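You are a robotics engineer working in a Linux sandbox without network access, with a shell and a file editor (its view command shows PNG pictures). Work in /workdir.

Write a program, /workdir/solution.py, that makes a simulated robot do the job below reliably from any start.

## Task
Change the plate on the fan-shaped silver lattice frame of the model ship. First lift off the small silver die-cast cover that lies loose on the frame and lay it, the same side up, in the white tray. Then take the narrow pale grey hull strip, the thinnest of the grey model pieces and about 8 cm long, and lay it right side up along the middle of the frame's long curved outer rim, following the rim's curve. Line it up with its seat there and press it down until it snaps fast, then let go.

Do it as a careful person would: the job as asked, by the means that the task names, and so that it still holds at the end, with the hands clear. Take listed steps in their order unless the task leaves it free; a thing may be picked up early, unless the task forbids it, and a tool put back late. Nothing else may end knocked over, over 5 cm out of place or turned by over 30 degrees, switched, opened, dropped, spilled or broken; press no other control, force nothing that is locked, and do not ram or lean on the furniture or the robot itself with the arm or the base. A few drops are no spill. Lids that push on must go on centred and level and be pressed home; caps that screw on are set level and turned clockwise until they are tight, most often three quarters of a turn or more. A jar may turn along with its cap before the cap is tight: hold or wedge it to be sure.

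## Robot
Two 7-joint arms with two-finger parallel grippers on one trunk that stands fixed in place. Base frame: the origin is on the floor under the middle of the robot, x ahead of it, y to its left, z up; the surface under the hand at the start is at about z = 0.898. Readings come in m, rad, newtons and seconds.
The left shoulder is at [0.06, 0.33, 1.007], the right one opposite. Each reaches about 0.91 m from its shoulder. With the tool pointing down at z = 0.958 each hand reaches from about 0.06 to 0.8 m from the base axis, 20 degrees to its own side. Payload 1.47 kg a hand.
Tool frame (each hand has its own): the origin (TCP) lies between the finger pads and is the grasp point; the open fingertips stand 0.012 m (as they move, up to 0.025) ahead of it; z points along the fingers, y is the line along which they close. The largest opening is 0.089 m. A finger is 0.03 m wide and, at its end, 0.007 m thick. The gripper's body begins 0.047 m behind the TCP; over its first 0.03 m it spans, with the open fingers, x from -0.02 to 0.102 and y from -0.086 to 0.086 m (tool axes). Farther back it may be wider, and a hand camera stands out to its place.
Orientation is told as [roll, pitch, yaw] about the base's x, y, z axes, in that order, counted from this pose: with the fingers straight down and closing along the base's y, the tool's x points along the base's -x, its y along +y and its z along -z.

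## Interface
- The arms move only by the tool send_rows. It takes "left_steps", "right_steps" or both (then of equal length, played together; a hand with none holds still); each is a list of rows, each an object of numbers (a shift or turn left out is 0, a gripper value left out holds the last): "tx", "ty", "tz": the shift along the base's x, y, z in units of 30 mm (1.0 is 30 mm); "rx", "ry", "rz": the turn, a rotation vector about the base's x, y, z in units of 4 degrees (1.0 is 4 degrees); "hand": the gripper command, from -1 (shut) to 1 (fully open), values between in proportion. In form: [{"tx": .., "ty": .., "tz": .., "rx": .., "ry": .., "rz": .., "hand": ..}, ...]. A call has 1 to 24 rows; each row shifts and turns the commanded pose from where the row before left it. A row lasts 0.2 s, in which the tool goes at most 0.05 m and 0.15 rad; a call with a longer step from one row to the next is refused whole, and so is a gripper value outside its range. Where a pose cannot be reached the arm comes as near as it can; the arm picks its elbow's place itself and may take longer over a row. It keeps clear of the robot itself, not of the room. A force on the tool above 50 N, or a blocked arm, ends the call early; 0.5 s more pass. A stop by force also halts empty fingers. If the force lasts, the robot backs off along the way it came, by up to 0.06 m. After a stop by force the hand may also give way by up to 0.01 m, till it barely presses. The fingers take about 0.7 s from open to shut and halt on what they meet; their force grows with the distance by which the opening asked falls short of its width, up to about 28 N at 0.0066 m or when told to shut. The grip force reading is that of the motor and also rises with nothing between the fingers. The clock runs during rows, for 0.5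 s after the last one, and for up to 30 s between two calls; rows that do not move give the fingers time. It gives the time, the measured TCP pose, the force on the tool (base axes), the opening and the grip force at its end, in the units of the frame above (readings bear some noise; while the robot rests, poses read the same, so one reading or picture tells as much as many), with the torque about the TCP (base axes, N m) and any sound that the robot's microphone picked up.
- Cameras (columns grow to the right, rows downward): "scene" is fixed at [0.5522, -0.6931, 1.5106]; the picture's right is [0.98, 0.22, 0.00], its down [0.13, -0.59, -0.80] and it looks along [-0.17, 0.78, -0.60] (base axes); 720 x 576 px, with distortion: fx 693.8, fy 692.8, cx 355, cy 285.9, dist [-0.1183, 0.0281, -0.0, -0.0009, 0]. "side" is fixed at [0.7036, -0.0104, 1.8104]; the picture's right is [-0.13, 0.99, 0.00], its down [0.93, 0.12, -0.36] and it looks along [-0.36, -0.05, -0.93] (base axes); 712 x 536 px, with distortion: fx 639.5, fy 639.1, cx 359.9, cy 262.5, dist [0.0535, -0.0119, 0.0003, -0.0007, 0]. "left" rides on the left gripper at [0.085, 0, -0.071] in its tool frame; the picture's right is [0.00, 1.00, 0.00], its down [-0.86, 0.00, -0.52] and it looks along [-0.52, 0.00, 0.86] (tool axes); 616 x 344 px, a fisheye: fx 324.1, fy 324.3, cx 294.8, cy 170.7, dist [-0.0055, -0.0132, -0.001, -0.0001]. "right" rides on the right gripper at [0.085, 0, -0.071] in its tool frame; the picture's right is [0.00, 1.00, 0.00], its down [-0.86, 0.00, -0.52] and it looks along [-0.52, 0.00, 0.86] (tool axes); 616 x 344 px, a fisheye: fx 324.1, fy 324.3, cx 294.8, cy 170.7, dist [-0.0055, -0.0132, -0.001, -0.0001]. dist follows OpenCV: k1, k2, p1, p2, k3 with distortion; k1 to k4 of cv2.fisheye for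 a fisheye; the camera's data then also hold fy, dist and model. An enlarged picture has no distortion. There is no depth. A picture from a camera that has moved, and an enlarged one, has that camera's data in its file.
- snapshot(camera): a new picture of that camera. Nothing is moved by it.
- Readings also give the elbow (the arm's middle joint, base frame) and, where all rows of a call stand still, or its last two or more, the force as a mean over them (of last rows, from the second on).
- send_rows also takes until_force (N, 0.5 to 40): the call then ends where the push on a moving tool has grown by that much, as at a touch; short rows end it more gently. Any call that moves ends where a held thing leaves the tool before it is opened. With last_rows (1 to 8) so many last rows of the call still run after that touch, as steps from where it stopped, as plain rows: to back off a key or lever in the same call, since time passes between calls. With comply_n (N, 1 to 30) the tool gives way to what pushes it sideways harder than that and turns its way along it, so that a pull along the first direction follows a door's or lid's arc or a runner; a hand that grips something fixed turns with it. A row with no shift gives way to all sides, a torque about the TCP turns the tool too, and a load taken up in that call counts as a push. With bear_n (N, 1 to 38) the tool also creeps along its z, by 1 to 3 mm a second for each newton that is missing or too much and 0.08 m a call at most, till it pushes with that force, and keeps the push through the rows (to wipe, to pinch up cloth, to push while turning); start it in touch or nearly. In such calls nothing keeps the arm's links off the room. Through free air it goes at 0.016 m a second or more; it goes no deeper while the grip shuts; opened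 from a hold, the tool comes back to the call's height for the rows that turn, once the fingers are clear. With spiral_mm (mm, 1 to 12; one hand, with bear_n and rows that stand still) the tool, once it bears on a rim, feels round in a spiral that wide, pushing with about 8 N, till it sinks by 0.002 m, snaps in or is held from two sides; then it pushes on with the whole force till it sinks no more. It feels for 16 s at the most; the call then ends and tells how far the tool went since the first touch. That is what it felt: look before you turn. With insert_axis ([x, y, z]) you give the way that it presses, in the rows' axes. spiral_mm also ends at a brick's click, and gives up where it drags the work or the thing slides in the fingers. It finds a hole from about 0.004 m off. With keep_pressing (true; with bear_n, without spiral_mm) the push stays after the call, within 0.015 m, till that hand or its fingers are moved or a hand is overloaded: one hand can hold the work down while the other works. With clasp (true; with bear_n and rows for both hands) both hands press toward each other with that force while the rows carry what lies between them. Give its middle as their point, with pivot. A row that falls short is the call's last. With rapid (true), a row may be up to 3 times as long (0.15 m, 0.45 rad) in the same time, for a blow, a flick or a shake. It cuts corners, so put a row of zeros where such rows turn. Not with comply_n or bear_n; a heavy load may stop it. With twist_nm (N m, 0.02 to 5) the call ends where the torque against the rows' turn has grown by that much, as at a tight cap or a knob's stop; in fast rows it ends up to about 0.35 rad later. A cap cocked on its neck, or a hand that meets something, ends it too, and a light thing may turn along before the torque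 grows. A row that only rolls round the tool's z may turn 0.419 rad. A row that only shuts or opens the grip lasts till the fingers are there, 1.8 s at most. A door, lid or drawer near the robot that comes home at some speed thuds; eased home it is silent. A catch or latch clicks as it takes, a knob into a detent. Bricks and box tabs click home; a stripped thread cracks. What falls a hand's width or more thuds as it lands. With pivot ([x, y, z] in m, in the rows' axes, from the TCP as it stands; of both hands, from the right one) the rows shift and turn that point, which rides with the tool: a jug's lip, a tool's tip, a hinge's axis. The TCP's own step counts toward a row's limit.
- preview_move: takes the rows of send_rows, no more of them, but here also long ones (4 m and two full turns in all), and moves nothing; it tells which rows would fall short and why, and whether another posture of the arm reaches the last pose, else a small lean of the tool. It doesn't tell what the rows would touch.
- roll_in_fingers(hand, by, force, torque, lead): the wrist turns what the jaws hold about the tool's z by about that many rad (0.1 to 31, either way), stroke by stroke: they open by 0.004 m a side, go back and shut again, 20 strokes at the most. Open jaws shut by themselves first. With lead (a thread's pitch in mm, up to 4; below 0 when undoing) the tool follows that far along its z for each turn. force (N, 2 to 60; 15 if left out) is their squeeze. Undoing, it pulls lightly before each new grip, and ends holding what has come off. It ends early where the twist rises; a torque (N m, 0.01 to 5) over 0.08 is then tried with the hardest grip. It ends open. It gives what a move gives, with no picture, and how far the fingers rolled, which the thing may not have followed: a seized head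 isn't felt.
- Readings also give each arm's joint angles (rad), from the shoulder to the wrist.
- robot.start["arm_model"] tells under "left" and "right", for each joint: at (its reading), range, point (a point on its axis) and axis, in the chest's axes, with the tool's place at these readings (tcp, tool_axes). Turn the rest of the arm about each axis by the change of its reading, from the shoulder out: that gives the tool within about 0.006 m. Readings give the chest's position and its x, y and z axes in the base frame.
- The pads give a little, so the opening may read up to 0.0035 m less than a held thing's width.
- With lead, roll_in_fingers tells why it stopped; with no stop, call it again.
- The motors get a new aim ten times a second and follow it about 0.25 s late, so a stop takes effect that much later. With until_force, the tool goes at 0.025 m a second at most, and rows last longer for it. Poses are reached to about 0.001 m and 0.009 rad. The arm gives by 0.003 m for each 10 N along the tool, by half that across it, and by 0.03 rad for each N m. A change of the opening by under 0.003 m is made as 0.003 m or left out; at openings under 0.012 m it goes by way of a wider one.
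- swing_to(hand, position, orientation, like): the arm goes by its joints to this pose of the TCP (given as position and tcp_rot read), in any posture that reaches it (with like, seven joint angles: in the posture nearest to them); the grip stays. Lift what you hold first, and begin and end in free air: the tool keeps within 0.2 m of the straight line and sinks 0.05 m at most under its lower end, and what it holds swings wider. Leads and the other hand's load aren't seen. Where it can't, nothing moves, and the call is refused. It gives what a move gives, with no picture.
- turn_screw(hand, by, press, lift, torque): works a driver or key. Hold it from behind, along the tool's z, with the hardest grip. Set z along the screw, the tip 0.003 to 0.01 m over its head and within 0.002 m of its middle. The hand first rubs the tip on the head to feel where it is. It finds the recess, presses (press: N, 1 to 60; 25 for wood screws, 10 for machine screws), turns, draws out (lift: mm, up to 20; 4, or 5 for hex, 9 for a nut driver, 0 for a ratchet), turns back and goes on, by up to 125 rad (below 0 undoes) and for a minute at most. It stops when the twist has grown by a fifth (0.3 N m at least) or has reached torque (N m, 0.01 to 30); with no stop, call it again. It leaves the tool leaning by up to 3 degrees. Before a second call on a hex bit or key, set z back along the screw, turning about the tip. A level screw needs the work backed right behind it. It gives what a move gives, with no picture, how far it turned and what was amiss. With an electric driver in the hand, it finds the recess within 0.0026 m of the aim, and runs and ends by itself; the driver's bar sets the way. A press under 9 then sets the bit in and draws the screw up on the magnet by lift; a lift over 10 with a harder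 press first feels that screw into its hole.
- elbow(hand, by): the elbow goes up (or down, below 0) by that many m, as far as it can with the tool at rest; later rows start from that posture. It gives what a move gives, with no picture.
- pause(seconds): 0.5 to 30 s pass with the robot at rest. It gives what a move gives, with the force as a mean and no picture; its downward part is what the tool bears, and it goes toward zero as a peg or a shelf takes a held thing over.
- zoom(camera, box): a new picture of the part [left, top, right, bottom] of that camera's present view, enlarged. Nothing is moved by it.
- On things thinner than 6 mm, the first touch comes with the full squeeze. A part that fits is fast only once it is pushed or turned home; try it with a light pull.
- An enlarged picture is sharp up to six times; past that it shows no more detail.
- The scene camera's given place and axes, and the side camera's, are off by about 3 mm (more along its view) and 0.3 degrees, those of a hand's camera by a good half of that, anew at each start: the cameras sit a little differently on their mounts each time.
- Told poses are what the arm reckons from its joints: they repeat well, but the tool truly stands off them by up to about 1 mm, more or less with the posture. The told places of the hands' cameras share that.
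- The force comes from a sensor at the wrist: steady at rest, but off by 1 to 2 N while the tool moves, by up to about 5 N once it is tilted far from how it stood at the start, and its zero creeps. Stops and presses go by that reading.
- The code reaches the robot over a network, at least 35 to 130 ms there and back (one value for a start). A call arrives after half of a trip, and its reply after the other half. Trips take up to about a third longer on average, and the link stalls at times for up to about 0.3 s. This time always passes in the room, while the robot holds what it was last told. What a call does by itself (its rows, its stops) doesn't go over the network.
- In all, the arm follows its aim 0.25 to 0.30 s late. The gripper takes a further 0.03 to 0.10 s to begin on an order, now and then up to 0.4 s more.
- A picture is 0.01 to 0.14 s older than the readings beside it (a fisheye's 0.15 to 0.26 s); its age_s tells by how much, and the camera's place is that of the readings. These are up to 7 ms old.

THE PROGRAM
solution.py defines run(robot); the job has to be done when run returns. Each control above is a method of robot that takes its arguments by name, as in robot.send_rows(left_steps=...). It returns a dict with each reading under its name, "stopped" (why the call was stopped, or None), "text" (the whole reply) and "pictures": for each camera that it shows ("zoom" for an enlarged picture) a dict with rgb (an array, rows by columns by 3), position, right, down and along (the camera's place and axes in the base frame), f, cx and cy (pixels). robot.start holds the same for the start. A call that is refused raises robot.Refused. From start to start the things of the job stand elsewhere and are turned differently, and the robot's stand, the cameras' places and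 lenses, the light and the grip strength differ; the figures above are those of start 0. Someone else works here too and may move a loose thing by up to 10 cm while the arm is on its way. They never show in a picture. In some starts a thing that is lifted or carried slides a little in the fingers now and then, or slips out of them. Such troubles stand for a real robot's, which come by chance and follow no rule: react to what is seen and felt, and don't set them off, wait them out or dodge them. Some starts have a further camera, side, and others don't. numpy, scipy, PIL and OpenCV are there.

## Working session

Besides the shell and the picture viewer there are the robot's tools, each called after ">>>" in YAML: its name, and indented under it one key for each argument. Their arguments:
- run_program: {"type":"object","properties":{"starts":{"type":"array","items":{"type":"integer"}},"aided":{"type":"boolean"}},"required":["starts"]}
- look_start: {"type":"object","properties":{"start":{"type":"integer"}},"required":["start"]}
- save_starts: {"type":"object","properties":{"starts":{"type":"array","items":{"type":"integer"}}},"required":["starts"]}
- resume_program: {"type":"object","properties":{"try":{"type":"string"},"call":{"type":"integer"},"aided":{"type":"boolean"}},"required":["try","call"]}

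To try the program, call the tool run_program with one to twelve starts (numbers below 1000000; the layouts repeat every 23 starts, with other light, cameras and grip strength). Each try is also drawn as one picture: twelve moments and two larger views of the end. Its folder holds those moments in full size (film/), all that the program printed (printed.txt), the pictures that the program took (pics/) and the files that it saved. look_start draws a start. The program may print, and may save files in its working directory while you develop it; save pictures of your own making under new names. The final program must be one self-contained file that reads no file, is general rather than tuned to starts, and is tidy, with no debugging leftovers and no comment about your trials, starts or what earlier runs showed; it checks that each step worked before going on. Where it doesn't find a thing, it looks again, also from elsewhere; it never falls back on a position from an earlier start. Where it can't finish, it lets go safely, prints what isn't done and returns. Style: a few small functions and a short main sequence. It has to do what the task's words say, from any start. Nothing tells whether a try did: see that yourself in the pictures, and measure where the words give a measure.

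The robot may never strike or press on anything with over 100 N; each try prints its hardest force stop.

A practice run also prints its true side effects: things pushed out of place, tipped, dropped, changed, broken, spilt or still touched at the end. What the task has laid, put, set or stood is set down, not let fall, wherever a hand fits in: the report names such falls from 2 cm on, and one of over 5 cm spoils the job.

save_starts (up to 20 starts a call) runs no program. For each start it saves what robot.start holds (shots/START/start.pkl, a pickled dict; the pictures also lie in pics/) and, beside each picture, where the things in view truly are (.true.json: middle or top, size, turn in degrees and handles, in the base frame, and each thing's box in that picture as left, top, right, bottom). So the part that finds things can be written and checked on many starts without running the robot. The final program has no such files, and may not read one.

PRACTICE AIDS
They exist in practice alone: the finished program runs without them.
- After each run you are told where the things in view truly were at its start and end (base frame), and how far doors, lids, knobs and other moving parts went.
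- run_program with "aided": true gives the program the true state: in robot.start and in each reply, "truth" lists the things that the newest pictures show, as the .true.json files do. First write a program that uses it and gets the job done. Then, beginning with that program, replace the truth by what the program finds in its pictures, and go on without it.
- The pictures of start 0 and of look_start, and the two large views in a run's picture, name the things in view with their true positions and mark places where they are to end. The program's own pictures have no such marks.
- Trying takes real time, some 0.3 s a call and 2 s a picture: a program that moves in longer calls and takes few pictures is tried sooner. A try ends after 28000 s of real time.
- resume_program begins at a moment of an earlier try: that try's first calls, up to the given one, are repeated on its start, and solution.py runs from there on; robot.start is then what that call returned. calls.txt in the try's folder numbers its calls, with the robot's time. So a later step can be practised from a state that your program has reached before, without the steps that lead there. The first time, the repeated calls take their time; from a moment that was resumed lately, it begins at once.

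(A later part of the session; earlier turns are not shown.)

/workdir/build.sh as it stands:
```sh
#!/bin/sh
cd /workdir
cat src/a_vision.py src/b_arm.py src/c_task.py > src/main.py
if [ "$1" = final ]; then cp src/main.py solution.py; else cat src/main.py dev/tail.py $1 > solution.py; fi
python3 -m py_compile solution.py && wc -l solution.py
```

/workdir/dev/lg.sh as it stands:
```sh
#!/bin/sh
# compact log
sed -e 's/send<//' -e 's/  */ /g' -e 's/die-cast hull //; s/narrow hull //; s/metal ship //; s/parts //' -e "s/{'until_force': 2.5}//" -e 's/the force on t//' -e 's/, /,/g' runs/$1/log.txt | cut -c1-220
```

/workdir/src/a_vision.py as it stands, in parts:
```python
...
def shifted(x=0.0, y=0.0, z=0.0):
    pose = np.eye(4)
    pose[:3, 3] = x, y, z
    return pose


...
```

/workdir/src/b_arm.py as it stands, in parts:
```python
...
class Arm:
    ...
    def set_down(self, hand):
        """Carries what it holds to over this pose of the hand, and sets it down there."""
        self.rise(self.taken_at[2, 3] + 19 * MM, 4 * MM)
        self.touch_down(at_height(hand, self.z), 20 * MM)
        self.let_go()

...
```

>>> resume_program:
  try: "070_start79"
  call: 53
  aided: true

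```text
start 79: the program ran to its end; ended at 90 s after 0 calls; force stops 0; side effects: spine strip is still touched; picture: runs/074_start79/film.png
truly, at the start (base frame, m): die-cast hull cover middle [0.458, -0.051, 0.912], turned -90.0 degrees; parts tray top [0.67, 0.0, 0.903], turned -90.0 degrees; metal ship frame middle [0.427, -0.05, 0.903], turned -90.0 degrees; narrow hull strip middle [0.399, 0.198, 0.899], turned -90.0 degrees; strip of black tape middle [0.599, -0.161, 0.9], turned -90.0 degrees; nipper handle middle [0.661, -0.177, 0.904], turned to -0.0 degrees (shut 0.0, open 16.0); tweezers middle [0.646, 0.13, 0.905], turned -21.0 degrees; parts tray middle [0.67, 0.0, 0.91], turned -90.0 degrees; tweezers leg middle [0.641, 0.138, 0.905], turned to -0.0 degrees (shut 0.0, open 5.0); computer mouse middle [0.661, -0.287, 0.918], turned -78.0 degrees; phone middle [0.645, 0.293, 0.906], turned -96.0 degrees; sprue nippers middle [0.707, -0.18, 0.904], turned -106.0 degrees; cable clip middle [0.607, 0.405, 0.906], turned -62.0 degrees; remote number 7 key middle [0.707, 0.231, 0.917], slid to -0.0 (shut 0.0, open 0.001); remote number 6 key middle [0.711, 0.207, 0.917], slid to -0.0 (shut 0.0, open 0.001); measuring cup middle [0.714, 0.16, 0.916], turned -90.0 degrees
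truly, at the end (base frame, m): die-cast hull cover middle [0.668, -0.004, 0.909], turned -92.0 degrees; parts tray top [0.67, 0.0, 0.903], turned -90.0 degrees; metal ship frame middle [0.427, -0.05, 0.903], turned -90.0 degrees; narrow hull strip middle [0.478, -0.055, 0.918], turned -91.0 degrees; strip of black tape middle [0.599, -0.161, 0.9], turned -90.0 degrees; parts tray middle [0.67, 0.0, 0.91], turned -90.0 degrees; nipper handle middle [0.661, -0.177, 0.904], turned to -0.0 degrees (shut 0.0, open 16.0); tweezers middle [0.646, 0.13, 0.905], turned -21.0 degrees; tweezers leg middle [0.641, 0.138, 0.905], turned to -0.0 degrees (shut 0.0, open 5.0); sprue nippers middle [0.707, -0.18, 0.904], turned -106.0 degrees; large deck panel middle [0.765, -0.134, 0.905], turned -18.0 degrees; computer mouse middle [0.661, -0.287, 0.918], turned -78.0 degrees; measuring cup middle [0.714, 0.16, 0.916], turned -90.0 degrees; wooden stick middle [0.723, 0.177, 0.911], turned 141.0 degrees; long screwdriver middle [0.693, 0.196, 0.904], turned 156.0 degrees; small screw middle [0.822, -0.079, 0.906], turned -57.0 degrees
truly, parts that move: nipper handle turns from 0 (shut) to 16 (open) degrees: -0 at the start, -0 to -0 on the way, -0 at the end; tweezers leg turns from 0 (shut) to 5 (open) degrees: -0 at the start, -0 to -0 on the way, -0 at the end; remote number 7 key slides from 0 (shut) to 1 (open) mm: -0 at the start, -0 to -0 on the way, -0 at the end; remote number 6 key slides from 0 (shut) to 1 (open) mm: -0 at the start, -0 to -0 on the way, -0 at the end
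Not done: state not reproduced
slips 0 short 0
```

>>> resume_program:
  try: "071_start79"
  call: 54
  aided: true

```text
start 79: the program ran to its end; ended at 91 s after 0 calls; force stops 0; side effects: none; picture: runs/075_start79/film.png
truly, at the start (base frame, m): die-cast hull cover middle [0.458, -0.051, 0.912], turned -90.0 degrees; parts tray top [0.67, 0.0, 0.903], turned -90.0 degrees; metal ship frame middle [0.427, -0.05, 0.903], turned -90.0 degrees; narrow hull strip middle [0.399, 0.198, 0.899], turned -90.0 degrees; strip of black tape middle [0.599, -0.161, 0.9], turned -90.0 degrees; nipper handle middle [0.661, -0.177, 0.904], turned to -0.0 degrees (shut 0.0, open 16.0); tweezers middle [0.646, 0.13, 0.905], turned -21.0 degrees; parts tray middle [0.67, 0.0, 0.91], turned -90.0 degrees; tweezers leg middle [0.641, 0.138, 0.905], turned to -0.0 degrees (shut 0.0, open 5.0); computer mouse middle [0.661, -0.287, 0.918], turned -78.0 degrees; phone middle [0.645, 0.293, 0.906], turned -96.0 degrees; sprue nippers middle [0.707, -0.18, 0.904], turned -106.0 degrees; cable clip middle [0.607, 0.405, 0.906], turned -62.0 degrees; remote number 7 key middle [0.707, 0.231, 0.917], slid to -0.0 (shut 0.0, open 0.001); remote number 6 key middle [0.711, 0.207, 0.917], slid to -0.0 (shut 0.0, open 0.001); measuring cup middle [0.714, 0.16, 0.916], turned -90.0 degrees
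truly, at the end (base frame, m): die-cast hull cover middle [0.668, -0.004, 0.909], turned -92.0 degrees; parts tray top [0.67, 0.0, 0.903], turned -90.0 degrees; metal ship frame middle [0.427, -0.05, 0.903], turned -90.0 degrees; narrow hull strip middle [0.479, -0.057, 0.907], turned -96.0 degrees; strip of black tape middle [0.599, -0.161, 0.9], turned -90.0 degrees; parts tray middle [0.67, 0.0, 0.91], turned -90.0 degrees; nipper handle middle [0.661, -0.177, 0.904], turned to -0.0 degrees (shut 0.0, open 16.0); tweezers middle [0.646, 0.13, 0.905], turned -21.0 degrees; tweezers leg middle [0.641, 0.138, 0.905], turned to -0.0 degrees (shut 0.0, open 5.0); sprue nippers middle [0.707, -0.18, 0.904], turned -106.0 degrees; large deck panel middle [0.765, -0.134, 0.905], turned -18.0 degrees; computer mouse middle [0.661, -0.287, 0.918], turned -78.0 degrees; measuring cup middle [0.714, 0.16, 0.916], turned -90.0 degrees; wooden stick middle [0.723, 0.177, 0.911], turned 141.0 degrees; long screwdriver middle [0.693, 0.196, 0.904], turned 156.0 degrees; small screw middle [0.822, -0.079, 0.906], turned -57.0 degrees
truly, parts that move: nipper handle turns from 0 (shut) to 16 (open) degrees: -0 at the start, -0 to -0 on the way, -0 at the end; tweezers leg turns from 0 (shut) to 5 (open) degrees: -0 at the start, -0 to -0 on the way, -0 at the end; remote number 7 key slides from 0 (shut) to 1 (open) mm: -0 at the start, -0 to -0 on the way, -0 at the end; remote number 6 key slides from 0 (shut) to 1 (open) mm: -0 at the start, -0 to -0 on the way, -0 at the end
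Not done: state not reproduced
slips 0 short 0
```

```bash
cd /workdir && cat > dev/x_fake.py <<'EOF'

_ss,_seat=search_strip,seat_strip
_K=[0,0]
def search_strip(bench,last):
    if last is not None:
        _K[0]+=1
        if _K[0]==1: print('FAKE none'); return None
    return _ss(bench,last)
def seat_strip(bench,arm,frame,held):
    _K[1]+=1
    if _K[1]==1:
        arm.set_down(shifted(-0.03,0.04)@arm.taken_at); return False
    return _seat(bench,arm,frame,held)
EOF
./build.sh dev/x_fake.py
```

```text
891 solution.py
```

>>> run_program:
  starts: [0]
  aided: true

```text
start 0: the program ran to its end; ended at 150 s after 98 calls; force stops 0; side effects: none; picture: runs/076_start0/film.png
truly, at the start (base frame, m): die-cast hull cover middle [0.451, -0.101, 0.912], turned -90.0 degrees; parts tray top [0.62, -0.05, 0.903], turned -90.0 degrees; metal ship frame middle [0.42, -0.1, 0.903], turned -90.0 degrees; narrow hull strip middle [0.349, 0.148, 0.899], turned -90.0 degrees; port frame screw middle [0.339, -0.056, 0.913], turned to -0.0 degrees (shut 0.0, open 3240.0); starboard frame screw middle [0.339, -0.144, 0.913], turned to -0.0 degrees (shut 0.0, open 3240.0); tweezers middle [0.596, 0.08, 0.905], turned -21.0 degrees; tweezers leg middle [0.591, 0.088, 0.905], turned to -0.0 degrees (shut 0.0, open 5.0); phone middle [0.595, 0.243, 0.906], turned -96.0 degrees; remote number 9 key middle [0.651, 0.16, 0.917], slid to -0.0 (shut 0.0, open 0.001); remote number 8 key middle [0.654, 0.17, 0.917], slid to -0.0 (shut 0.0, open 0.001); strip of black tape middle [0.549, -0.211, 0.9], turned -90.0 degrees; remote number 6 key middle [0.661, 0.157, 0.917], slid to -0.0 (shut 0.0, open 0.001); remote number 7 key middle [0.657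, 0.181, 0.917], slid to -0.0 (shut 0.0, open 0.001); measuring cup middle [0.664, 0.11, 0.916], turned -90.0 degrees; remote number 5 key middle [0.664, 0.167, 0.917], slid to -0.0 (shut 0.0, open 0.001)
truly, at the end (base frame, m): die-cast hull cover middle [0.622, -0.049, 0.909], turned -91.0 degrees; parts tray top [0.62, -0.05, 0.903], turned -90.0 degrees; metal ship frame middle [0.42, -0.1, 0.903], turned -90.0 degrees; model holder stand middle [0.56, -0.492, 0.93], turned -90.0 degrees; pipette middle [0.543, 0.458, 0.905], turned 8.0 degrees; work light key middle [0.573, 0.493, 0.936], slid to -0.0 (shut 0.0, open 0.001); bridge deck middle [0.348, 0.663, 0.907], turned -90.0 degrees; white charging plug middle [0.527, 0.519, 0.9], turned 180.0 degrees; mixing cup middle [0.581, 0.44, 0.92], turned -50.0 degrees; cable clip middle [0.557, 0.355, 0.906], turned -62.0 degrees; pocket work light middle [0.593, 0.488, 0.915], turned -90.0 degrees; hand drill grip middle [0.597, -0.491, 0.914], turned -86.0 degrees; black pigment tub middle [0.534, -0.639, 0.922], turned -90.0 degrees; lamp remote key middle [0.613, 0.393, 0.922], slid to -0.0 (shut 0.0, open 0.001); pink sanding stick middle [0.601, -0.435, 0.902], turned -28.0 degrees; window insert middle [0.599, -0.402, 0.901], turned -19.0 degrees
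truly, parts that move: port frame screw turns from 0 (shut) to 3240 (open) degrees: -0 at the start, -0 to -0 on the way, 0 at the end; starboard frame screw turns from 0 (shut) to 3240 (open) degrees: -0 at the start, -0 to -0 on the way, 0 at the end; tweezers leg turns from 0 (shut) to 5 (open) degrees: -0 at the start, -0 to -0 on the way, -0 at the end; remote number 9 key slides from 0 (shut) to 1 (open) mm: -0 at the start, -0 to -0 on the way, -0 at the end; remote number 8 key slides from 0 (shut) to 1 (open) mm: -0 at the start, -0 to -0 on the way, -0 at the end; remote number 6 key slides from 0 (shut) to 1 (open) mm: -0 at the start, -0 to -0 on the way, -0 at the end; remote number 7 key slides from 0 (shut) to 1 (open) mm: -0 at the start, -0 to -0 on the way, -0 at the end; remote number 5 key slides from 0 (shut) to 1 (open) mm: -0 at the start, -0 to -0 on the way, -0 at the end
slips 0 short 0
```

```bash
cd /workdir && sh dev/lg.sh 076_start0 | sed -n '/FAKE/,$p' | grep -v "snapshot" | cut -c1-150 | head -50;  sh dev/lg.sh 076_start0 | grep "TRUE strip" | tail -1; cat dev/sum.sh
```

```text
FAKE none
 53 88.0 R open n=1 p=[320.5,191.7,983.4] rot=[0.0,0.0,-90.3] F=[-0.2,0.0,0.0] op=23.9 g=0 
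 54 89.7 R follow n=4 p=[353.3,150.0,947.6] rot=[0.0,0.0,-90.3] F=[-0.2,0.0,0.2] op=23.9 g=0 
 55 95.2 R touch_down n=24  p=[353.2,150.7,923.9] rot=[0.0,0.0,-90.3] F=[0.1,0.0,0.0] op=23.9 g=0 
 56 96.5 R touch_down n=11  p=[353.1,150.6,922.4] rot=[0.0,0.0,-90.3] F=[0.0,-0.1,1.0] op=23.9 g=0 STOP  
 57 97.9 R touch_down n=10  p=[353.1,150.6,922.4] rot=[0.0,0.0,-90.3] F=[-0.1,0.0,0.8] op=23.9 g=0 STOP  
 58 98.9 R open n=1 p=[353.1,150.5,922.3] rot=[0.0,0.0,-90.3] F=[0.1,0.0,0.2] op=32.8 g=0 
 59 100.4 R follow n=4 p=[353.1,150.7,937.8] rot=[0.0,0.0,-90.3] F=[0.1,-0.1,-0.2] op=32.8 g=0 
 60 101.5 R follow n=2 p=[353.2,150.2,982.6] rot=[0.0,0.0,-90.3] F=[0.2,-0.1,-0.1] op=32.8 g=0 
 find strip (324.6 188.9 902.7 | 0.11 0.03 -1.35) 0.95 0.31
 findg strip (324.7 187.8 902.6 | 0.09 0.03 -1.22) 0.87 0.12
 find strip (324.7 191.0 896.5 | 0.05 0.01 -1.49) 0.95 0.31
 findg strip (324.7 191.0 897.0 | 0.04 0.00 -1.58) 0.86 0.23
 find strip (319.1 191.5 904.6 | -0.06 -0.02 -1.02) 0.96 0.47
 findg strip (319.1 191.5 904.7 | -0.07 -0.02 -1.18) 0.93 0.18
 65 zoom {'camera': 'left','box': [37,57,131,104]}
 findZ strip (319.9 191.9 904.3 | 0.14 -4.90 -1.26) 0.97 0.00
 findZ UPT (320.4 186.1 902.2 | 0.11 -6.15 0.70) 0.77 0.00
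 find frame (510.3 -100.6 907.6 | 0.22 -0.12 -0.06) 0.88 0.59
 find frame (509.6 -99.2 909.8 | -0.04 0.01 0.05) 0.93 0.62
 66 106.7 R open n=1 p=[353.3,150.4,983.0] rot=[0.0,0.0,-90.3] F=[0.1,-0.1,-0.1] op=23.9 g=0 
 67 107.7 R follow n=2 p=[319.6,192.4,956.5] rot=[0.1,0.0,-91.1] F=[0.0,0.1,-0.1] op=23.9 g=0 
 69 zoom {'camera': 'right','box': [163,130,423,260]}
 findZ strip (324.4 191.2 896.7 | 0.93 -3.07 -1.49) 0.93 0.00
 findZ UPT (324.4 187.9 897.2 | 1.81 -3.10 0.45) 0.75 0.00
 fit frame (509.6 -99.2 909.8 | 0.00 0.00 0.05) -> (497.8 -85.9 909.8 | -0.00 -0.01 -1.77) 0.05
 70 109.4 R follow n=2 p=[322.5,190.3,942.6] rot=[0.0,0.0,-91.5] F=[-0.1,0.0,0.4] op=23.9 g=0 
 71 114.4 R touch_down n=24  p=[322.4,190.8,922.5] rot=[0.0,0.0,-91.5] F=[0.2,-0.2,0.9] op=23.9 g=0 STOP  
 72 115.7 R touch_down n=10  p=[322.4,190.7,922.5] rot=[0.0,0.0,-91.5] F=[0.2,0.1,0.6] op=23.9 g=0 STOP  
 73 116.5 R pick_strip n=1 p=[322.5,190.8,922.5] rot=[0.0,0.0,-91.5] F=[0.1,-0.1,2.0] op=23.9 g=1 
 74 118.2 R open n=1 p=[322.6,190.9,922.4] rot=[0.0,0.0,-91.5] F=[0.1,-0.4,2.6] op=9.5 g=18 
 TRUE strip ([0.323,0.189,0.899],-93.0,0)
 75 119.8 R follow n=5 p=[322.1,190.5,941.4] rot=[0.0,0.0,-91.5] F=[0.2,-0.4,0.0] op=9.5 g=19 
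 TRUE strip ([0.323,0.188,0.918],-93.0,0)
 76 123.9 R follow n=17 p=[475.9,-98.6,941.4] rot=[0.0,0.2,-90.0] F=[0.1,-0.2,0.5] op=9.5 g=19 
 TRUE strip ([0.476,-0.101,0.918],-91.0,0)
 fit frame (509.6 -99.2 909.8 | 0.00 0.00 0.05) -> (512.1 -101.5 901.8 | -0.13 0.00 -0.20) 0.62
 78 zoom {'camera': 'right','box': [166,165,426,295]}
 fit seat (509.6 -99.6 903.3 | 0.00 0.00 -0.20) -> (509.2 -100.0 902.7 | 0.00 -0.00 0.34) 1.00
 fit strip (477.7 -98.1 914.0 | 0.17 -0.00 0.00) -> (479.9 -99.4 914.0 | 0.17 -0.00 -1.31) 0.61
 79 125.6 R follow n=3 p=[504.9,-98.6,939.2] rot=[-0.1,-0.2,-88.1] F=[0.2,-0.2,0.1] op=9.5 g=19 
 TRUE strip ([0.505,-0.101,0.916],-89.0,0)
 80 128.3 R touch_down n=12  p=[505.1,-99.0,933.2] rot=[-0.1,-0.2,-88.1] F=[-0.1,-0.6,0.6] op=9.5 g=18 STOP  
 TRUE strip ([0.506,-0.101,0.91],-89.0,0)
 81 129.7 R touch_down n=6  p=[505.2,-99.0,933.2] rot=[-0.1,-0.2,-88.1] F=[-0.3,-0.6,0.5] op=9.5 g=19 STOP  
 82 130.8 R open n=1 p=[505.3,-99.0,933.2] rot=[-0.1,-0.2,-88.1] F=[-0.2,-0.2,0.0] op=18.7 g=0 
 83 132.3 R follow n=4 p=[505.2,-99.2,948.3] rot=[-0.1,-0.2,-88.1] F=[-0.3,-0.2,-0.3] op=18.7 g=0 
 84 133.1 R follow n=1 p=[504.7,-98.6,983.7] rot=[0.0,-0.2,-88.1] F=[0.1,-0.2,-0.2] op=18.7 g=0 
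 fit frame (512.1 -101.5 901.8 | -0.13 0.00 -0.20) -> (512.2 -101.1 901.5 | -0.15 0.05 -0.17) 0.75
 86 zoom {'camera': 'right','box': [185,107,417,223]}
 TRUE strip ([0.506,-0.102,0.909],-89.0,0)
#!/bin/sh
# one block per start: the seating and anything unusual
python3 /workdir/dev/sum.py "$@"
```

```bash
cd /workdir && ./build.sh && grep -c truth src/main.py
```

```text
878 solution.py
0
```

>>> run_program:
  starts: [92,93,94,95,96,97,98,99,100,101,102,103]
  aided: true

```text
start 92: the program ran to its end; ended at 123 s after 78 calls; force stops 0; side effects: none; picture: runs/077_start92/film.png
truly, at the start (base frame, m): die-cast hull cover middle [0.451, -0.101, 0.912], turned -90.0 degrees; parts tray top [0.62, -0.05, 0.903], turned -90.0 degrees; metal ship frame middle [0.42, -0.1, 0.903], turned -90.0 degrees; narrow hull strip middle [0.349, 0.148, 0.899], turned -90.0 degrees; tweezers middle [0.596, 0.08, 0.905], turned -21.0 degrees; tweezers leg middle [0.591, 0.088, 0.905], turned to -0.0 degrees (shut 0.0, open 5.0); strip of black tape middle [0.549, -0.211, 0.9], turned -90.0 degrees; phone middle [0.595, 0.243, 0.906], turned -96.0 degrees; remote number 9 key middle [0.651, 0.16, 0.917], slid to -0.0 (shut 0.0, open 0.001); remote number 8 key middle [0.654, 0.17, 0.917], slid to -0.0 (shut 0.0, open 0.001); cable clip middle [0.557, 0.355, 0.906], turned -62.0 degrees; remote number 7 key middle [0.657, 0.181, 0.917], slid to -0.0 (shut 0.0, open 0.001); remote number 6 key middle [0.661, 0.157, 0.917], slid to -0.0 (shut 0.0, open 0.001); remote number 5 key middle [0.664, 0.167, 0.917], slid to -0.0 (shut 0.0, open 0.001); measuring cup middle [0.664, 0.11, 0.916], turned -90.0 degrees; remote number 4 key middle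 [0.667, 0.177, 0.917], slid to -0.0 (shut 0.0, open 0.001)
truly, at the end (base frame, m): die-cast hull cover middle [0.619, -0.049, 0.909], turned -91.0 degrees; parts tray top [0.62, -0.05, 0.903], turned -90.0 degrees; metal ship frame middle [0.419, -0.1, 0.903], turned -90.0 degrees; model holder stand middle [0.56, -0.492, 0.93], turned -90.0 degrees; pipette middle [0.543, 0.458, 0.905], turned 8.0 degrees; work light key middle [0.573, 0.493, 0.936], slid to -0.0 (shut 0.0, open 0.001); bridge deck middle [0.348, 0.663, 0.907], turned -90.0 degrees; white charging plug middle [0.527, 0.519, 0.9], turned 180.0 degrees; mixing cup middle [0.581, 0.44, 0.92], turned -50.0 degrees; cable clip middle [0.557, 0.355, 0.906], turned -62.0 degrees; camera record key middle [0.583, 0.595, 0.949], slid to -0.0 (shut 0.0, open 0.001); pocket work light middle [0.593, 0.488, 0.915], turned -90.0 degrees; work light dimmer key middle [0.617, 0.493, 0.936], slid to -0.0 (shut 0.0, open 0.001); hand drill grip middle [0.597, -0.491, 0.914], turned -86.0 degrees; black pigment tub middle [0.534, -0.639, 0.922], turned -90.0 degrees; lamp remote key middle [0.613, 0.393, 0.922], slid to -0.0 (shut 0.0, open 0.001)
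truly, parts that move: tweezers leg turns from 0 (shut) to 5 (open) degrees: -0 at the start, -0 to -0 on the way, -0 at the end; remote number 9 key slides from 0 (shut) to 1 (open) mm: -0 at the start, -0 to -0 on the way, -0 at the end; remote number 8 key slides from 0 (shut) to 1 (open) mm: -0 at the start, -0 to -0 on the way, -0 at the end; remote number 7 key slides from 0 (shut) to 1 (open) mm: -0 at the start, -0 to -0 on the way, -0 at the end; remote number 6 key slides from 0 (shut) to 1 (open) mm: -0 at the start, -0 to -0 on the way, -0 at the end; remote number 5 key slides from 0 (shut) to 1 (open) mm: -0 at the start, -0 to -0 on the way, -0 at the end; remote number 4 key slides from 0 (shut) to 1 (open) mm: -0 at the start, -0 to -0 on the way, -0 at the end; work light key slides from 0 (shut) to 1 (open) mm: -0 at the start, -0 to -0 on the way, -0 at the end
slips 0 short 0

start 93: the program ran to its end; ended at 172 s after 108 calls; force stops 0; side effects: none; picture: runs/077_start93/film.png
truly, at the start (base frame, m): die-cast hull cover middle [0.513, -0.051, 0.912], turned -90.0 degrees; parts tray top [0.72, 0.0, 0.903], turned -90.0 degrees; metal ship frame middle [0.482, -0.05, 0.903], turned -90.0 degrees; narrow hull strip middle [0.449, 0.198, 0.899], turned -90.0 degrees; phone middle [0.695, 0.293, 0.906], turned -96.0 degrees; tweezers middle [0.696, 0.13, 0.905], turned -21.0 degrees; tweezers leg middle [0.691, 0.138, 0.905], turned to -0.0 degrees (shut 0.0, open 5.0); cable clip middle [0.657, 0.405, 0.906], turned -62.0 degrees; remote number 9 key middle [0.751, 0.21, 0.917], slid to -0.0 (shut 0.0, open 0.001); remote number 7 key middle [0.757, 0.231, 0.917], slid to -0.0 (shut 0.0, open 0.001); remote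 number 6 key middle [0.761, 0.207, 0.917], slid to -0.0 (shut 0.0, open 0.001); remote number 5 key middle [0.764, 0.217, 0.917], slid to -0.0 (shut 0.0, open 0.001); measuring cup middle [0.764, 0.16, 0.916], turned -90.0 degrees; remote number 3 key middle [0.771, 0.204, 0.917], slid to -0.0 (shut 0.0, open 0.001); strip of black tape middle [0.649, -0.161, 0.9], turned -90.0 degrees; remote number 2 key middle [0.774, 0.214, 0.917], slid to -0.0 (shut 0.0, open 0.001)
truly, at the end (base frame, m): die-cast hull cover middle [0.723, -0.009, 0.909], turned 90.0 degrees; parts tray top [0.72, 0.0, 0.903], turned -90.0 degrees; metal ship frame middle [0.482, -0.05, 0.903], turned -90.0 degrees; bridge deck middle [0.448, 0.713, 0.907], turned -90.0 degrees; model holder stand middle [0.66, -0.442, 0.93], turned -90.0 degrees; pipette middle [0.643, 0.508, 0.905], turned 8.0 degrees; black pigment tub middle [0.634, -0.589, 0.922], turned -90.0 degrees; white charging plug middle [0.627, 0.569, 0.9], turned 180.0 degrees; cable clip middle [0.657, 0.405, 0.906], turned -62.0 degrees; work light key middle [0.673, 0.543, 0.936], slid to -0.0 (shut 0.0, open 0.001); mixing cup middle [0.681, 0.49, 0.92], turned -50.0 degrees; starboard frame screw middle [0.401, -0.094, 0.913], turned to 0.0 degrees (shut 0.0, open 3240.0); hand drill grip middle [0.697, -0.441, 0.914], turned -86.0 degrees
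truly, parts that move: tweezers leg turns from 0 (shut) to 5 (open) degrees: -0 at the start, -0 to -0 on the way, -0 at the end; remote number 9 key slides from 0 (shut) to 1 (open) mm: -0 at the start, -0 to -0 on the way, -0 at the end; remote number 7 key slides from 0 (shut) to 1 (open) mm: -0 at the start, -0 to -0 on the way, -0 at the end; remote number 6 key slides from 0 (shut) to 1 (open) mm: -0 at the start, -0 to -0 on the way, -0 at the end; remote number 5 key slides from 0 (shut) to 1 (open) mm: -0 at the start, -0 to -0 on the way, -0 at the end; remote number 3 key slides from 0 (shut) to 1 (open) mm: -0 at the start, -0 to -0 on the way, -0 at the end; remote number 2 key slides from 0 (shut) to 1 (open) mm: -0 at the start, -0 to -0 on the way, -0 at the end; work light key slides from 0 (shut) to 1 (open) mm: -0 at the start, -0 to -0 on the way, -0 at the end
slips 0 short 0

start 94: the program ran to its end; ended at 122 s after 80 calls; force stops 0; side effects: none; picture: runs/077_start94/film.png
truly, at the start (base frame, m): die-cast hull cover middle [0.421, -0.193, 0.912], turned -90.0 degrees; parts tray top [0.67, -0.05, 0.903], turned -90.0 degrees; metal ship frame middle [0.39, -0.192, 0.903], turned -90.0 degrees; narrow hull strip middle [0.399, 0.148, 0.899], turned -90.0 degrees; starboard frame screw middle [0.309, -0.236, 0.913], turned to -0.0 degrees (shut 0.0, open 3240.0); port frame screw middle [0.309, -0.148, 0.913], turned to -0.0 degrees (shut 0.0, open 3240.0); tweezers middle [0.646, 0.08, 0.905], turned -21.0 degrees; tweezers leg middle [0.641, 0.088, 0.905], turned to -0.0 degrees (shut 0.0, open 5.0); phone middle [0.645, 0.243, 0.906], turned -96.0 degrees; remote number 9 key middle [0.701, 0.16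, 0.917], slid to -0.0 (shut 0.0, open 0.001); parts tray middle [0.67, -0.05, 0.91], turned -90.0 degrees; remote number 8 key middle [0.704, 0.17, 0.917], slid to -0.0 (shut 0.0, open 0.001); strip of black tape middle [0.599, -0.211, 0.9], turned -90.0 degrees; measuring cup middle [0.714, 0.11, 0.916], turned -90.0 degrees; remote number 6 key middle [0.711, 0.157, 0.917], slid to -0.0 (shut 0.0, open 0.001); remote number 7 key middle [0.707, 0.181, 0.917], slid to -0.0 (shut 0.0, open 0.001)
truly, at the end (base frame, m): die-cast hull cover middle [0.667, -0.048, 0.909], turned -91.0 degrees; parts tray top [0.67, -0.05, 0.903], turned -90.0 degrees; metal ship frame middle [0.39, -0.192, 0.903], turned -90.0 degrees; bridge deck middle [0.398, 0.663, 0.907], turned -90.0 degrees; model holder stand middle [0.61, -0.492, 0.93], turned -90.0 degrees; pipette middle [0.593, 0.458, 0.905], turned 8.0 degrees; white charging plug middle [0.577, 0.519, 0.9], turned 180.0 degrees; work light key middle [0.623, 0.493, 0.936], slid to -0.0 (shut 0.0, open 0.001); mixing cup middle [0.631, 0.44, 0.92], turned -50.0 degrees; narrow hull strip middle [0.476, -0.194, 0.909], turned -90.0 degrees; cable clip middle [0.607, 0.355, 0.906], turned -62.0 degrees; port frame screw middle [0.309, -0.148, 0.913], turned to 0.0 degrees (shut 0.0, open 3240.0); black pigment tub middle [0.584, -0.639, 0.922], turned -90.0 degrees; pocket work light middle [0.643, 0.488, 0.915], turned -90.0 degrees; hand drill grip middle [0.647, -0.491, 0.914], turned -86.0 degrees; pink sanding stick middle [0.651, -0.435, 0.902], turned -28.0 degrees
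truly, parts that move: starboard frame screw turns from 0 (shut) to 3240 (open) degrees: -0 at the start, -0 to -0 on the way, 0 at the end; port frame screw turns from 0 (shut) to 3240 (open) degrees: -0 at the start, -0 to -0 on the way, 0 at the end; tweezers leg turns from 0 (shut) to 5 (open) degrees: -0 at the start, -0 to -0 on the way, -0 at the end; remote number 9 key slides from 0 (shut) to 1 (open) mm: -0 at the start, -0 to -0 on the way, -0 at the end; remote number 8 key slides from 0 (shut) to 1 (open) mm: -0 at the start, -0 to -0 on the way, -0 at the end; remote number 6 key slides from 0 (shut) to 1 (open) mm: -0 at the start, -0 to -0 on the way, -0 at the end; remote number 7 key slides from 0 (shut) to 1 (open) mm: -0 at the start, -0 to -0 on the way, -0 at the end; work light key slides from 0 (shut) to 1 (open) mm: -0 at the start, -0 to -0 on the way, -0 at the end
slips 0 short 0

start 95: the program ran to its end; ended at 405 s after 243 calls; force stops 0; side effects: none; picture: runs/077_start95/film.png
truly, at the start (base frame, m): die-cast hull cover middle [0.511, -0.101, 0.912], turned -90.0 degrees; parts tray top [0.72, -0.05, 0.903], turned -90.0 degrees; metal ship frame middle [0.48, -0.1, 0.903], turned -90.0 degrees; narrow hull strip middle [0.449, 0.148, 0.899], turned -90.0 degrees; strip of black tape middle [0.649, -0.211, 0.9], turned -90.0 degrees; tweezers middle [0.696, 0.08, 0.905], turned -21.0 degrees; tweezers leg middle [0.691, 0.088, 0.905], turned to -0.0 degrees (shut 0.0, open 5.0); phone middle [0.695, 0.243, 0.906], turned -96.0 degrees; nipper handle middle [0.711, -0.227, 0.904], turned to -0.0 degrees (shut 0.0, open 16.0); remote number 9 key middle [0.751, 0.16, 0.917], slid to -0.0 (shut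 0.0, open 0.001); parts tray middle [0.72, -0.05, 0.91], turned -90.0 degrees; remote number 8 key middle [0.754, 0.17, 0.917], slid to -0.0 (shut 0.0, open 0.001); cable clip middle [0.657, 0.355, 0.906], turned -62.0 degrees; measuring cup middle [0.764, 0.11, 0.916], turned -90.0 degrees; remote number 6 key middle [0.761, 0.157, 0.917], slid to -0.0 (shut 0.0, open 0.001); remote number 7 key middle [0.757, 0.181, 0.917], slid to -0.0 (shut 0.0, open 0.001)
truly, at the end (base frame, m): die-cast hull cover middle [0.718, -0.045, 0.909], turned 89.0 degrees; parts tray top [0.72, -0.05, 0.903], turned -90.0 degrees; metal ship frame middle [0.48, -0.1, 0.903], turned -90.0 degrees; bridge deck middle [0.448, 0.663, 0.907], turned -90.0 degrees; model holder stand middle [0.66, -0.492, 0.93], turned -90.0 degrees; pipette middle [0.643, 0.458, 0.905], turned 8.0 degrees; white charging plug middle [0.627, 0.519, 0.9], turned 180.0 degrees; work light key middle [0.673, 0.493, 0.936], slid to -0.0 (shut 0.0, open 0.001); cable clip middle [0.657, 0.355, 0.906], turned -62.0 degrees; mixing cup middle [0.681, 0.44, 0.92], turned -50.0 degrees; black pigment tub middle [0.634, -0.639, 0.922], turned -90.0 degrees; water bottle cap middle [0.45, 0.86, 1.051], turned -90.0 degrees; pocket work light middle [0.693, 0.488, 0.915], turned -90.0 degrees; hand drill grip middle [0.697, -0.491, 0.914], turned -86.0 degrees
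truly, parts that move: tweezers leg turns from 0 (shut) to 5 (open) degrees: -0 at the start, -0 to -0 on the way, -0 at the end; nipper handle turns from 0 (shut) to 16 (open) degrees: -0 at the start, -0 to -0 on the way, -0 at the end; remote number 9 key slides from 0 (shut) to 1 (open) mm: -0 at the start, -0 to -0 on the way, -0 at the end; remote number 8 key slides from 0 (shut) to 1 (open) mm: -0 at the start, -0 to -0 on the way, -0 at the end; remote number 6 key slides from 0 (shut) to 1 (open) mm: -0 at the start, -0 to -0 on the way, -0 at the end; remote number 7 key slides from 0 (shut) to 1 (open) mm: -0 at the start, -0 to -0 on the way, -0 at the end; work light key slides from 0 (shut) to 1 (open) mm: -0 at the start, -0 to -0 on the way, -0 at the end; port frame screw turns from 0 (shut) to 3240 (open) degrees: -0 at the start, -0 to -0 on the way, 0 at the end
slips 3 short 0

start 96: the program ran to its end; ended at 122 s after 74 calls; force stops 0; side effects: none; picture: runs/077_start96/film.png
truly, at the start (base frame, m): die-cast hull cover middle [0.421, -0.161, 0.912], turned -90.0 degrees; parts tray top [0.67, 0.0, 0.903], turned -90.0 degrees; metal ship frame middle [0.39, -0.16, 0.903], turned -90.0 degrees; port frame screw middle [0.309, -0.116, 0.913], turned to -0.0 degrees (shut 0.0, open 3240.0); starboard frame screw middle [0.309, -0.204, 0.913], turned to -0.0 degrees (shut 0.0, open 3240.0); narrow hull strip middle [0.399, 0.198, 0.899], turned -90.0 degrees; strip of black tape middle [0.599, -0.161, 0.9], turned -90.0 degrees; tweezers middle [0.646, 0.13, 0.905], turned -21.0 degrees; tweezers leg middle [0.641, 0.138, 0.905], turned to -0.0 degrees (shut 0.0, open 5.0); nipper handle middle [0.661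, -0.177, 0.904], turned to -0.0 degrees (shut 0.0, open 16.0); parts tray middle [0.67, 0.0, 0.91], turned -90.0 degrees; computer mouse middle [0.661, -0.287, 0.918], turned -78.0 degrees; phone middle [0.645, 0.293, 0.906], turned -96.0 degrees; measuring cup middle [0.714, 0.16, 0.916], turned -90.0 degrees; remote number 9 key middle [0.701, 0.21, 0.917], slid to -0.0 (shut 0.0, open 0.001); remote number 8 key middle [0.704, 0.22, 0.917], slid to -0.0 (shut 0.0, open 0.001)
truly, at the end (base frame, m): die-cast hull cover middle [0.667, 0.008, 0.909], turned -92.0 degrees; parts tray top [0.67, 0.0, 0.903], turned -90.0 degrees; metal ship frame middle [0.39, -0.16, 0.903], turned -90.0 degrees; model holder stand middle [0.61, -0.442, 0.93], turned -90.0 degrees; pipette middle [0.593, 0.508, 0.905], turned 8.0 degrees; bridge deck middle [0.398, 0.713, 0.907], turned -90.0 degrees; black pigment tub middle [0.584, -0.589, 0.922], turned -90.0 degrees; cable clip middle [0.607, 0.405, 0.906], turned -62.0 degrees; white charging plug middle [0.577, 0.569, 0.9], turned 180.0 degrees; work light key middle [0.623, 0.543, 0.936], slid to -0.0 (shut 0.0, open 0.001); mixing cup middle [0.631, 0.49, 0.92], turned -50.0 degrees; hand drill grip middle [0.647, -0.441, 0.914], turned -86.0 degrees; pocket work light middle [0.643, 0.538, 0.915], turned -90.0 degrees; lamp remote key middle [0.663, 0.443, 0.922], slid to -0.0 (shut 0.0, open 0.001); narrow hull strip middle [0.476, -0.162, 0.909], turned -90.0 degrees; work light dimmer key middle [0.667, 0.543, 0.936], slid to -0.0 (shut 0.0, open 0.001)
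truly, parts that move: port frame screw turns from 0 (shut) to 3240 (open) degrees: -0 at the start, -0 to -0 on the way, 0 at the end; starboard frame screw turns from 0 (shut) to 3240 (open) degrees: -0 at the start, -0 to -0 on the way, 0 at the end; tweezers leg turns from 0 (shut) to 5 (open) degrees: -0 at the start, -0 to -0 on the way, -0 at the end; nipper handle turns from 0 (shut) to 16 (open) degrees: -0 at the start, -0 to -0 on the way, -0 at the end; remote number 9 key slides from 0 (shut) to 1 (open) mm: -0 at the start, -0 to -0 on the way, -0 at the end; remote number 8 key slides from 0 (shut) to 1 (open) mm: -0 at the start, -0 to -0 on the way, -0 at the end; work light key slides from 0 (shut) to 1 (open) mm: -0 at the start, -0 to -0 on the way, -0 at the end; torch button slides from 0 (shut) to 2 (open) mm: -0 at the start, -0 to -0 on the way, -0 at the end
slips 0 short 0

start 97: the program ran to its end; ended at 155 s after 98 calls; force stops 0; side effects: none; picture: runs/077_start97/film.png
truly, at the start (base frame, m): die-cast hull cover middle [0.496, -0.051, 0.912], turned -90.0 degrees; parts tray top [0.67, 0.0, 0.903], turned -90.0 degrees; metal ship frame middle [0.465, -0.05, 0.903], turned -90.0 degrees; starboard frame screw middle [0.384, -0.094, 0.913], turned to -0.0 degrees (shut 0.0, open 3240.0); narrow hull strip middle [0.399, 0.198, 0.899], turned -90.0 degrees; strip of black tape middle [0.599, -0.161, 0.9], turned -90.0 degrees; tweezers middle [0.646, 0.13, 0.905], turned -21.0 degrees; tweezers leg middle [0.641, 0.138, 0.905], turned to -0.0 degrees (shut 0.0, open 5.0); nipper handle middle [0.661, -0.177, 0.904], turned to -0.0 degrees (shut 0.0, open 16.0); phone middle [0.645, 0.293, 0.906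], turned -96.0 degrees; computer mouse middle [0.661, -0.287, 0.918], turned -78.0 degrees; remote number 9 key middle [0.701, 0.21, 0.917], slid to -0.0 (shut 0.0, open 0.001); remote number 8 key middle [0.704, 0.22, 0.917], slid to -0.0 (shut 0.0, open 0.001); parts tray middle [0.67, 0.0, 0.91], turned -90.0 degrees; measuring cup middle [0.714, 0.16, 0.916], turned -90.0 degrees; remote number 6 key middle [0.711, 0.207, 0.917], slid to -0.0 (shut 0.0, open 0.001)
truly, at the end (base frame, m): die-cast hull cover middle [0.667, 0.006, 0.909], turned -92.0 degrees; parts tray top [0.67, 0.0, 0.903], turned -90.0 degrees; metal ship frame middle [0.466, -0.05, 0.903], turned -90.0 degrees; model holder stand middle [0.61, -0.442, 0.93], turned -90.0 degrees; pipette middle [0.593, 0.508, 0.905], turned 8.0 degrees; black pigment tub middle [0.584, -0.589, 0.922], turned -90.0 degrees; cable clip middle [0.607, 0.405, 0.906], turned -62.0 degrees; mixing cup middle [0.631, 0.49, 0.92], turned -50.0 degrees; hand drill grip middle [0.647, -0.441, 0.914], turned -86.0 degrees; pocket work light middle [0.643, 0.538, 0.915], turned -90.0 degrees; lamp remote key middle [0.663, 0.443, 0.922], slid to -0.0 (shut 0.0, open 0.001); pink sanding stick middle [0.651, -0.385, 0.902], turned -28.0 degrees; lamp remote middle [0.664, 0.439, 0.91], turned -99.0 degrees; window insert middle [0.649, -0.352, 0.901], turned -19.0 degrees; mixing cup middle [0.68, 0.497, 0.92], turned -90.0 degrees; window insert middle [0.659, -0.353, 0.901], turned -7.0 degrees
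truly, parts that move: starboard frame screw turns from 0 (shut) to 3240 (open) degrees: -0 at the start, -0 to -0 on the way, 0 at the end; tweezers leg turns from 0 (shut) to 5 (open) degrees: -0 at the start, -0 to -0 on the way, -0 at the end; nipper handle turns from 0 (shut) to 16 (open) degrees: -0 at the start, -0 to -0 on the way, -0 at the end; remote number 9 key slides from 0 (shut) to 1 (open) mm: -0 at the start, -0 to -0 on the way, -0 at the end; remote number 8 key slides from 0 (shut) to 1 (open) mm: -0 at the start, -0 to -0 on the way, -0 at the end; remote number 6 key slides from 0 (shut) to 1 (open) mm: -0 at the start, -0 to -0 on the way, -0 at the end; work light key slides from 0 (shut) to 1 (open) mm: -0 at the start, -0 to -0 on the way, -0 at the end; port frame screw turns from 0 (shut) to 3240 (open) degrees: -0 at the start, -0 to -0 on the way, 0 at the end
slips 0 short 0

start 98: the program ran to its end; ended at 110 s after 74 calls; force stops 0; side effects: none; picture: runs/077_start98/film.png
truly, at the start (base frame, m): die-cast hull cover middle [0.503, -0.101, 0.912], turned -90.0 degrees; parts tray top [0.67, -0.05, 0.903], turned -90.0 degrees; metal ship frame middle [0.472, -0.1, 0.903], turned -90.0 degrees; narrow hull strip middle [0.399, 0.148, 0.899], turned -90.0 degrees; tweezers middle [0.646, 0.08, 0.905], turned -21.0 degrees; tweezers leg middle [0.641, 0.088, 0.905], turned to -0.0 degrees (shut 0.0, open 5.0); phone middle [0.645, 0.243, 0.906], turned -96.0 degrees; cable clip middle [0.607, 0.355, 0.906], turned -62.0 degrees; remote number 9 key middle [0.701, 0.16, 0.917], slid to -0.0 (shut 0.0, open 0.001); remote number 8 key middle [0.704, 0.17, 0.917], slid to -0.0 (shut 0.0, open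 0.001); remote number 7 key middle [0.707, 0.181, 0.917], slid to -0.0 (shut 0.0, open 0.001); remote number 6 key middle [0.711, 0.157, 0.917], slid to -0.0 (shut 0.0, open 0.001); strip of black tape middle [0.599, -0.211, 0.9], turned -90.0 degrees; remote number 5 key middle [0.714, 0.167, 0.917], slid to -0.0 (shut 0.0, open 0.001); measuring cup middle [0.714, 0.11, 0.916], turned -90.0 degrees; remote number 4 key middle [0.717, 0.177, 0.917], slid to -0.0 (shut 0.0, open 0.001)
truly, at the end (base frame, m): die-cast hull cover middle [0.671, -0.041, 0.909], turned -91.0 degrees; parts tray top [0.67, -0.05, 0.903], turned -90.0 degrees; metal ship frame middle [0.471, -0.1, 0.903], turned -90.0 degrees; bridge deck middle [0.398, 0.663, 0.907], turned -90.0 degrees; model holder stand middle [0.61, -0.492, 0.93], turned -90.0 degrees; pipette middle [0.593, 0.458, 0.905], turned 8.0 degrees; white charging plug middle [0.577, 0.519, 0.9], turned 180.0 degrees; work light key middle [0.623, 0.493, 0.936], slid to -0.0 (shut 0.0, open 0.001); mixing cup middle [0.631, 0.44, 0.92], turned -50.0 degrees; cable clip middle [0.607, 0.355, 0.906], turned -62.0 degrees; black pigment tub middle [0.584, -0.639, 0.922], turned -90.0 degrees; pocket work light middle [0.643, 0.488, 0.915], turned -90.0 degrees; hand drill grip middle [0.647, -0.491, 0.914], turned -86.0 degrees; pink sanding stick middle [0.651, -0.435, 0.902], turned -28.0 degrees; lamp remote key middle [0.663, 0.393, 0.922], slid to -0.0 (shut 0.0, open 0.001); lamp remote middle [0.664, 0.389, 0.91], turned -99.0 degrees
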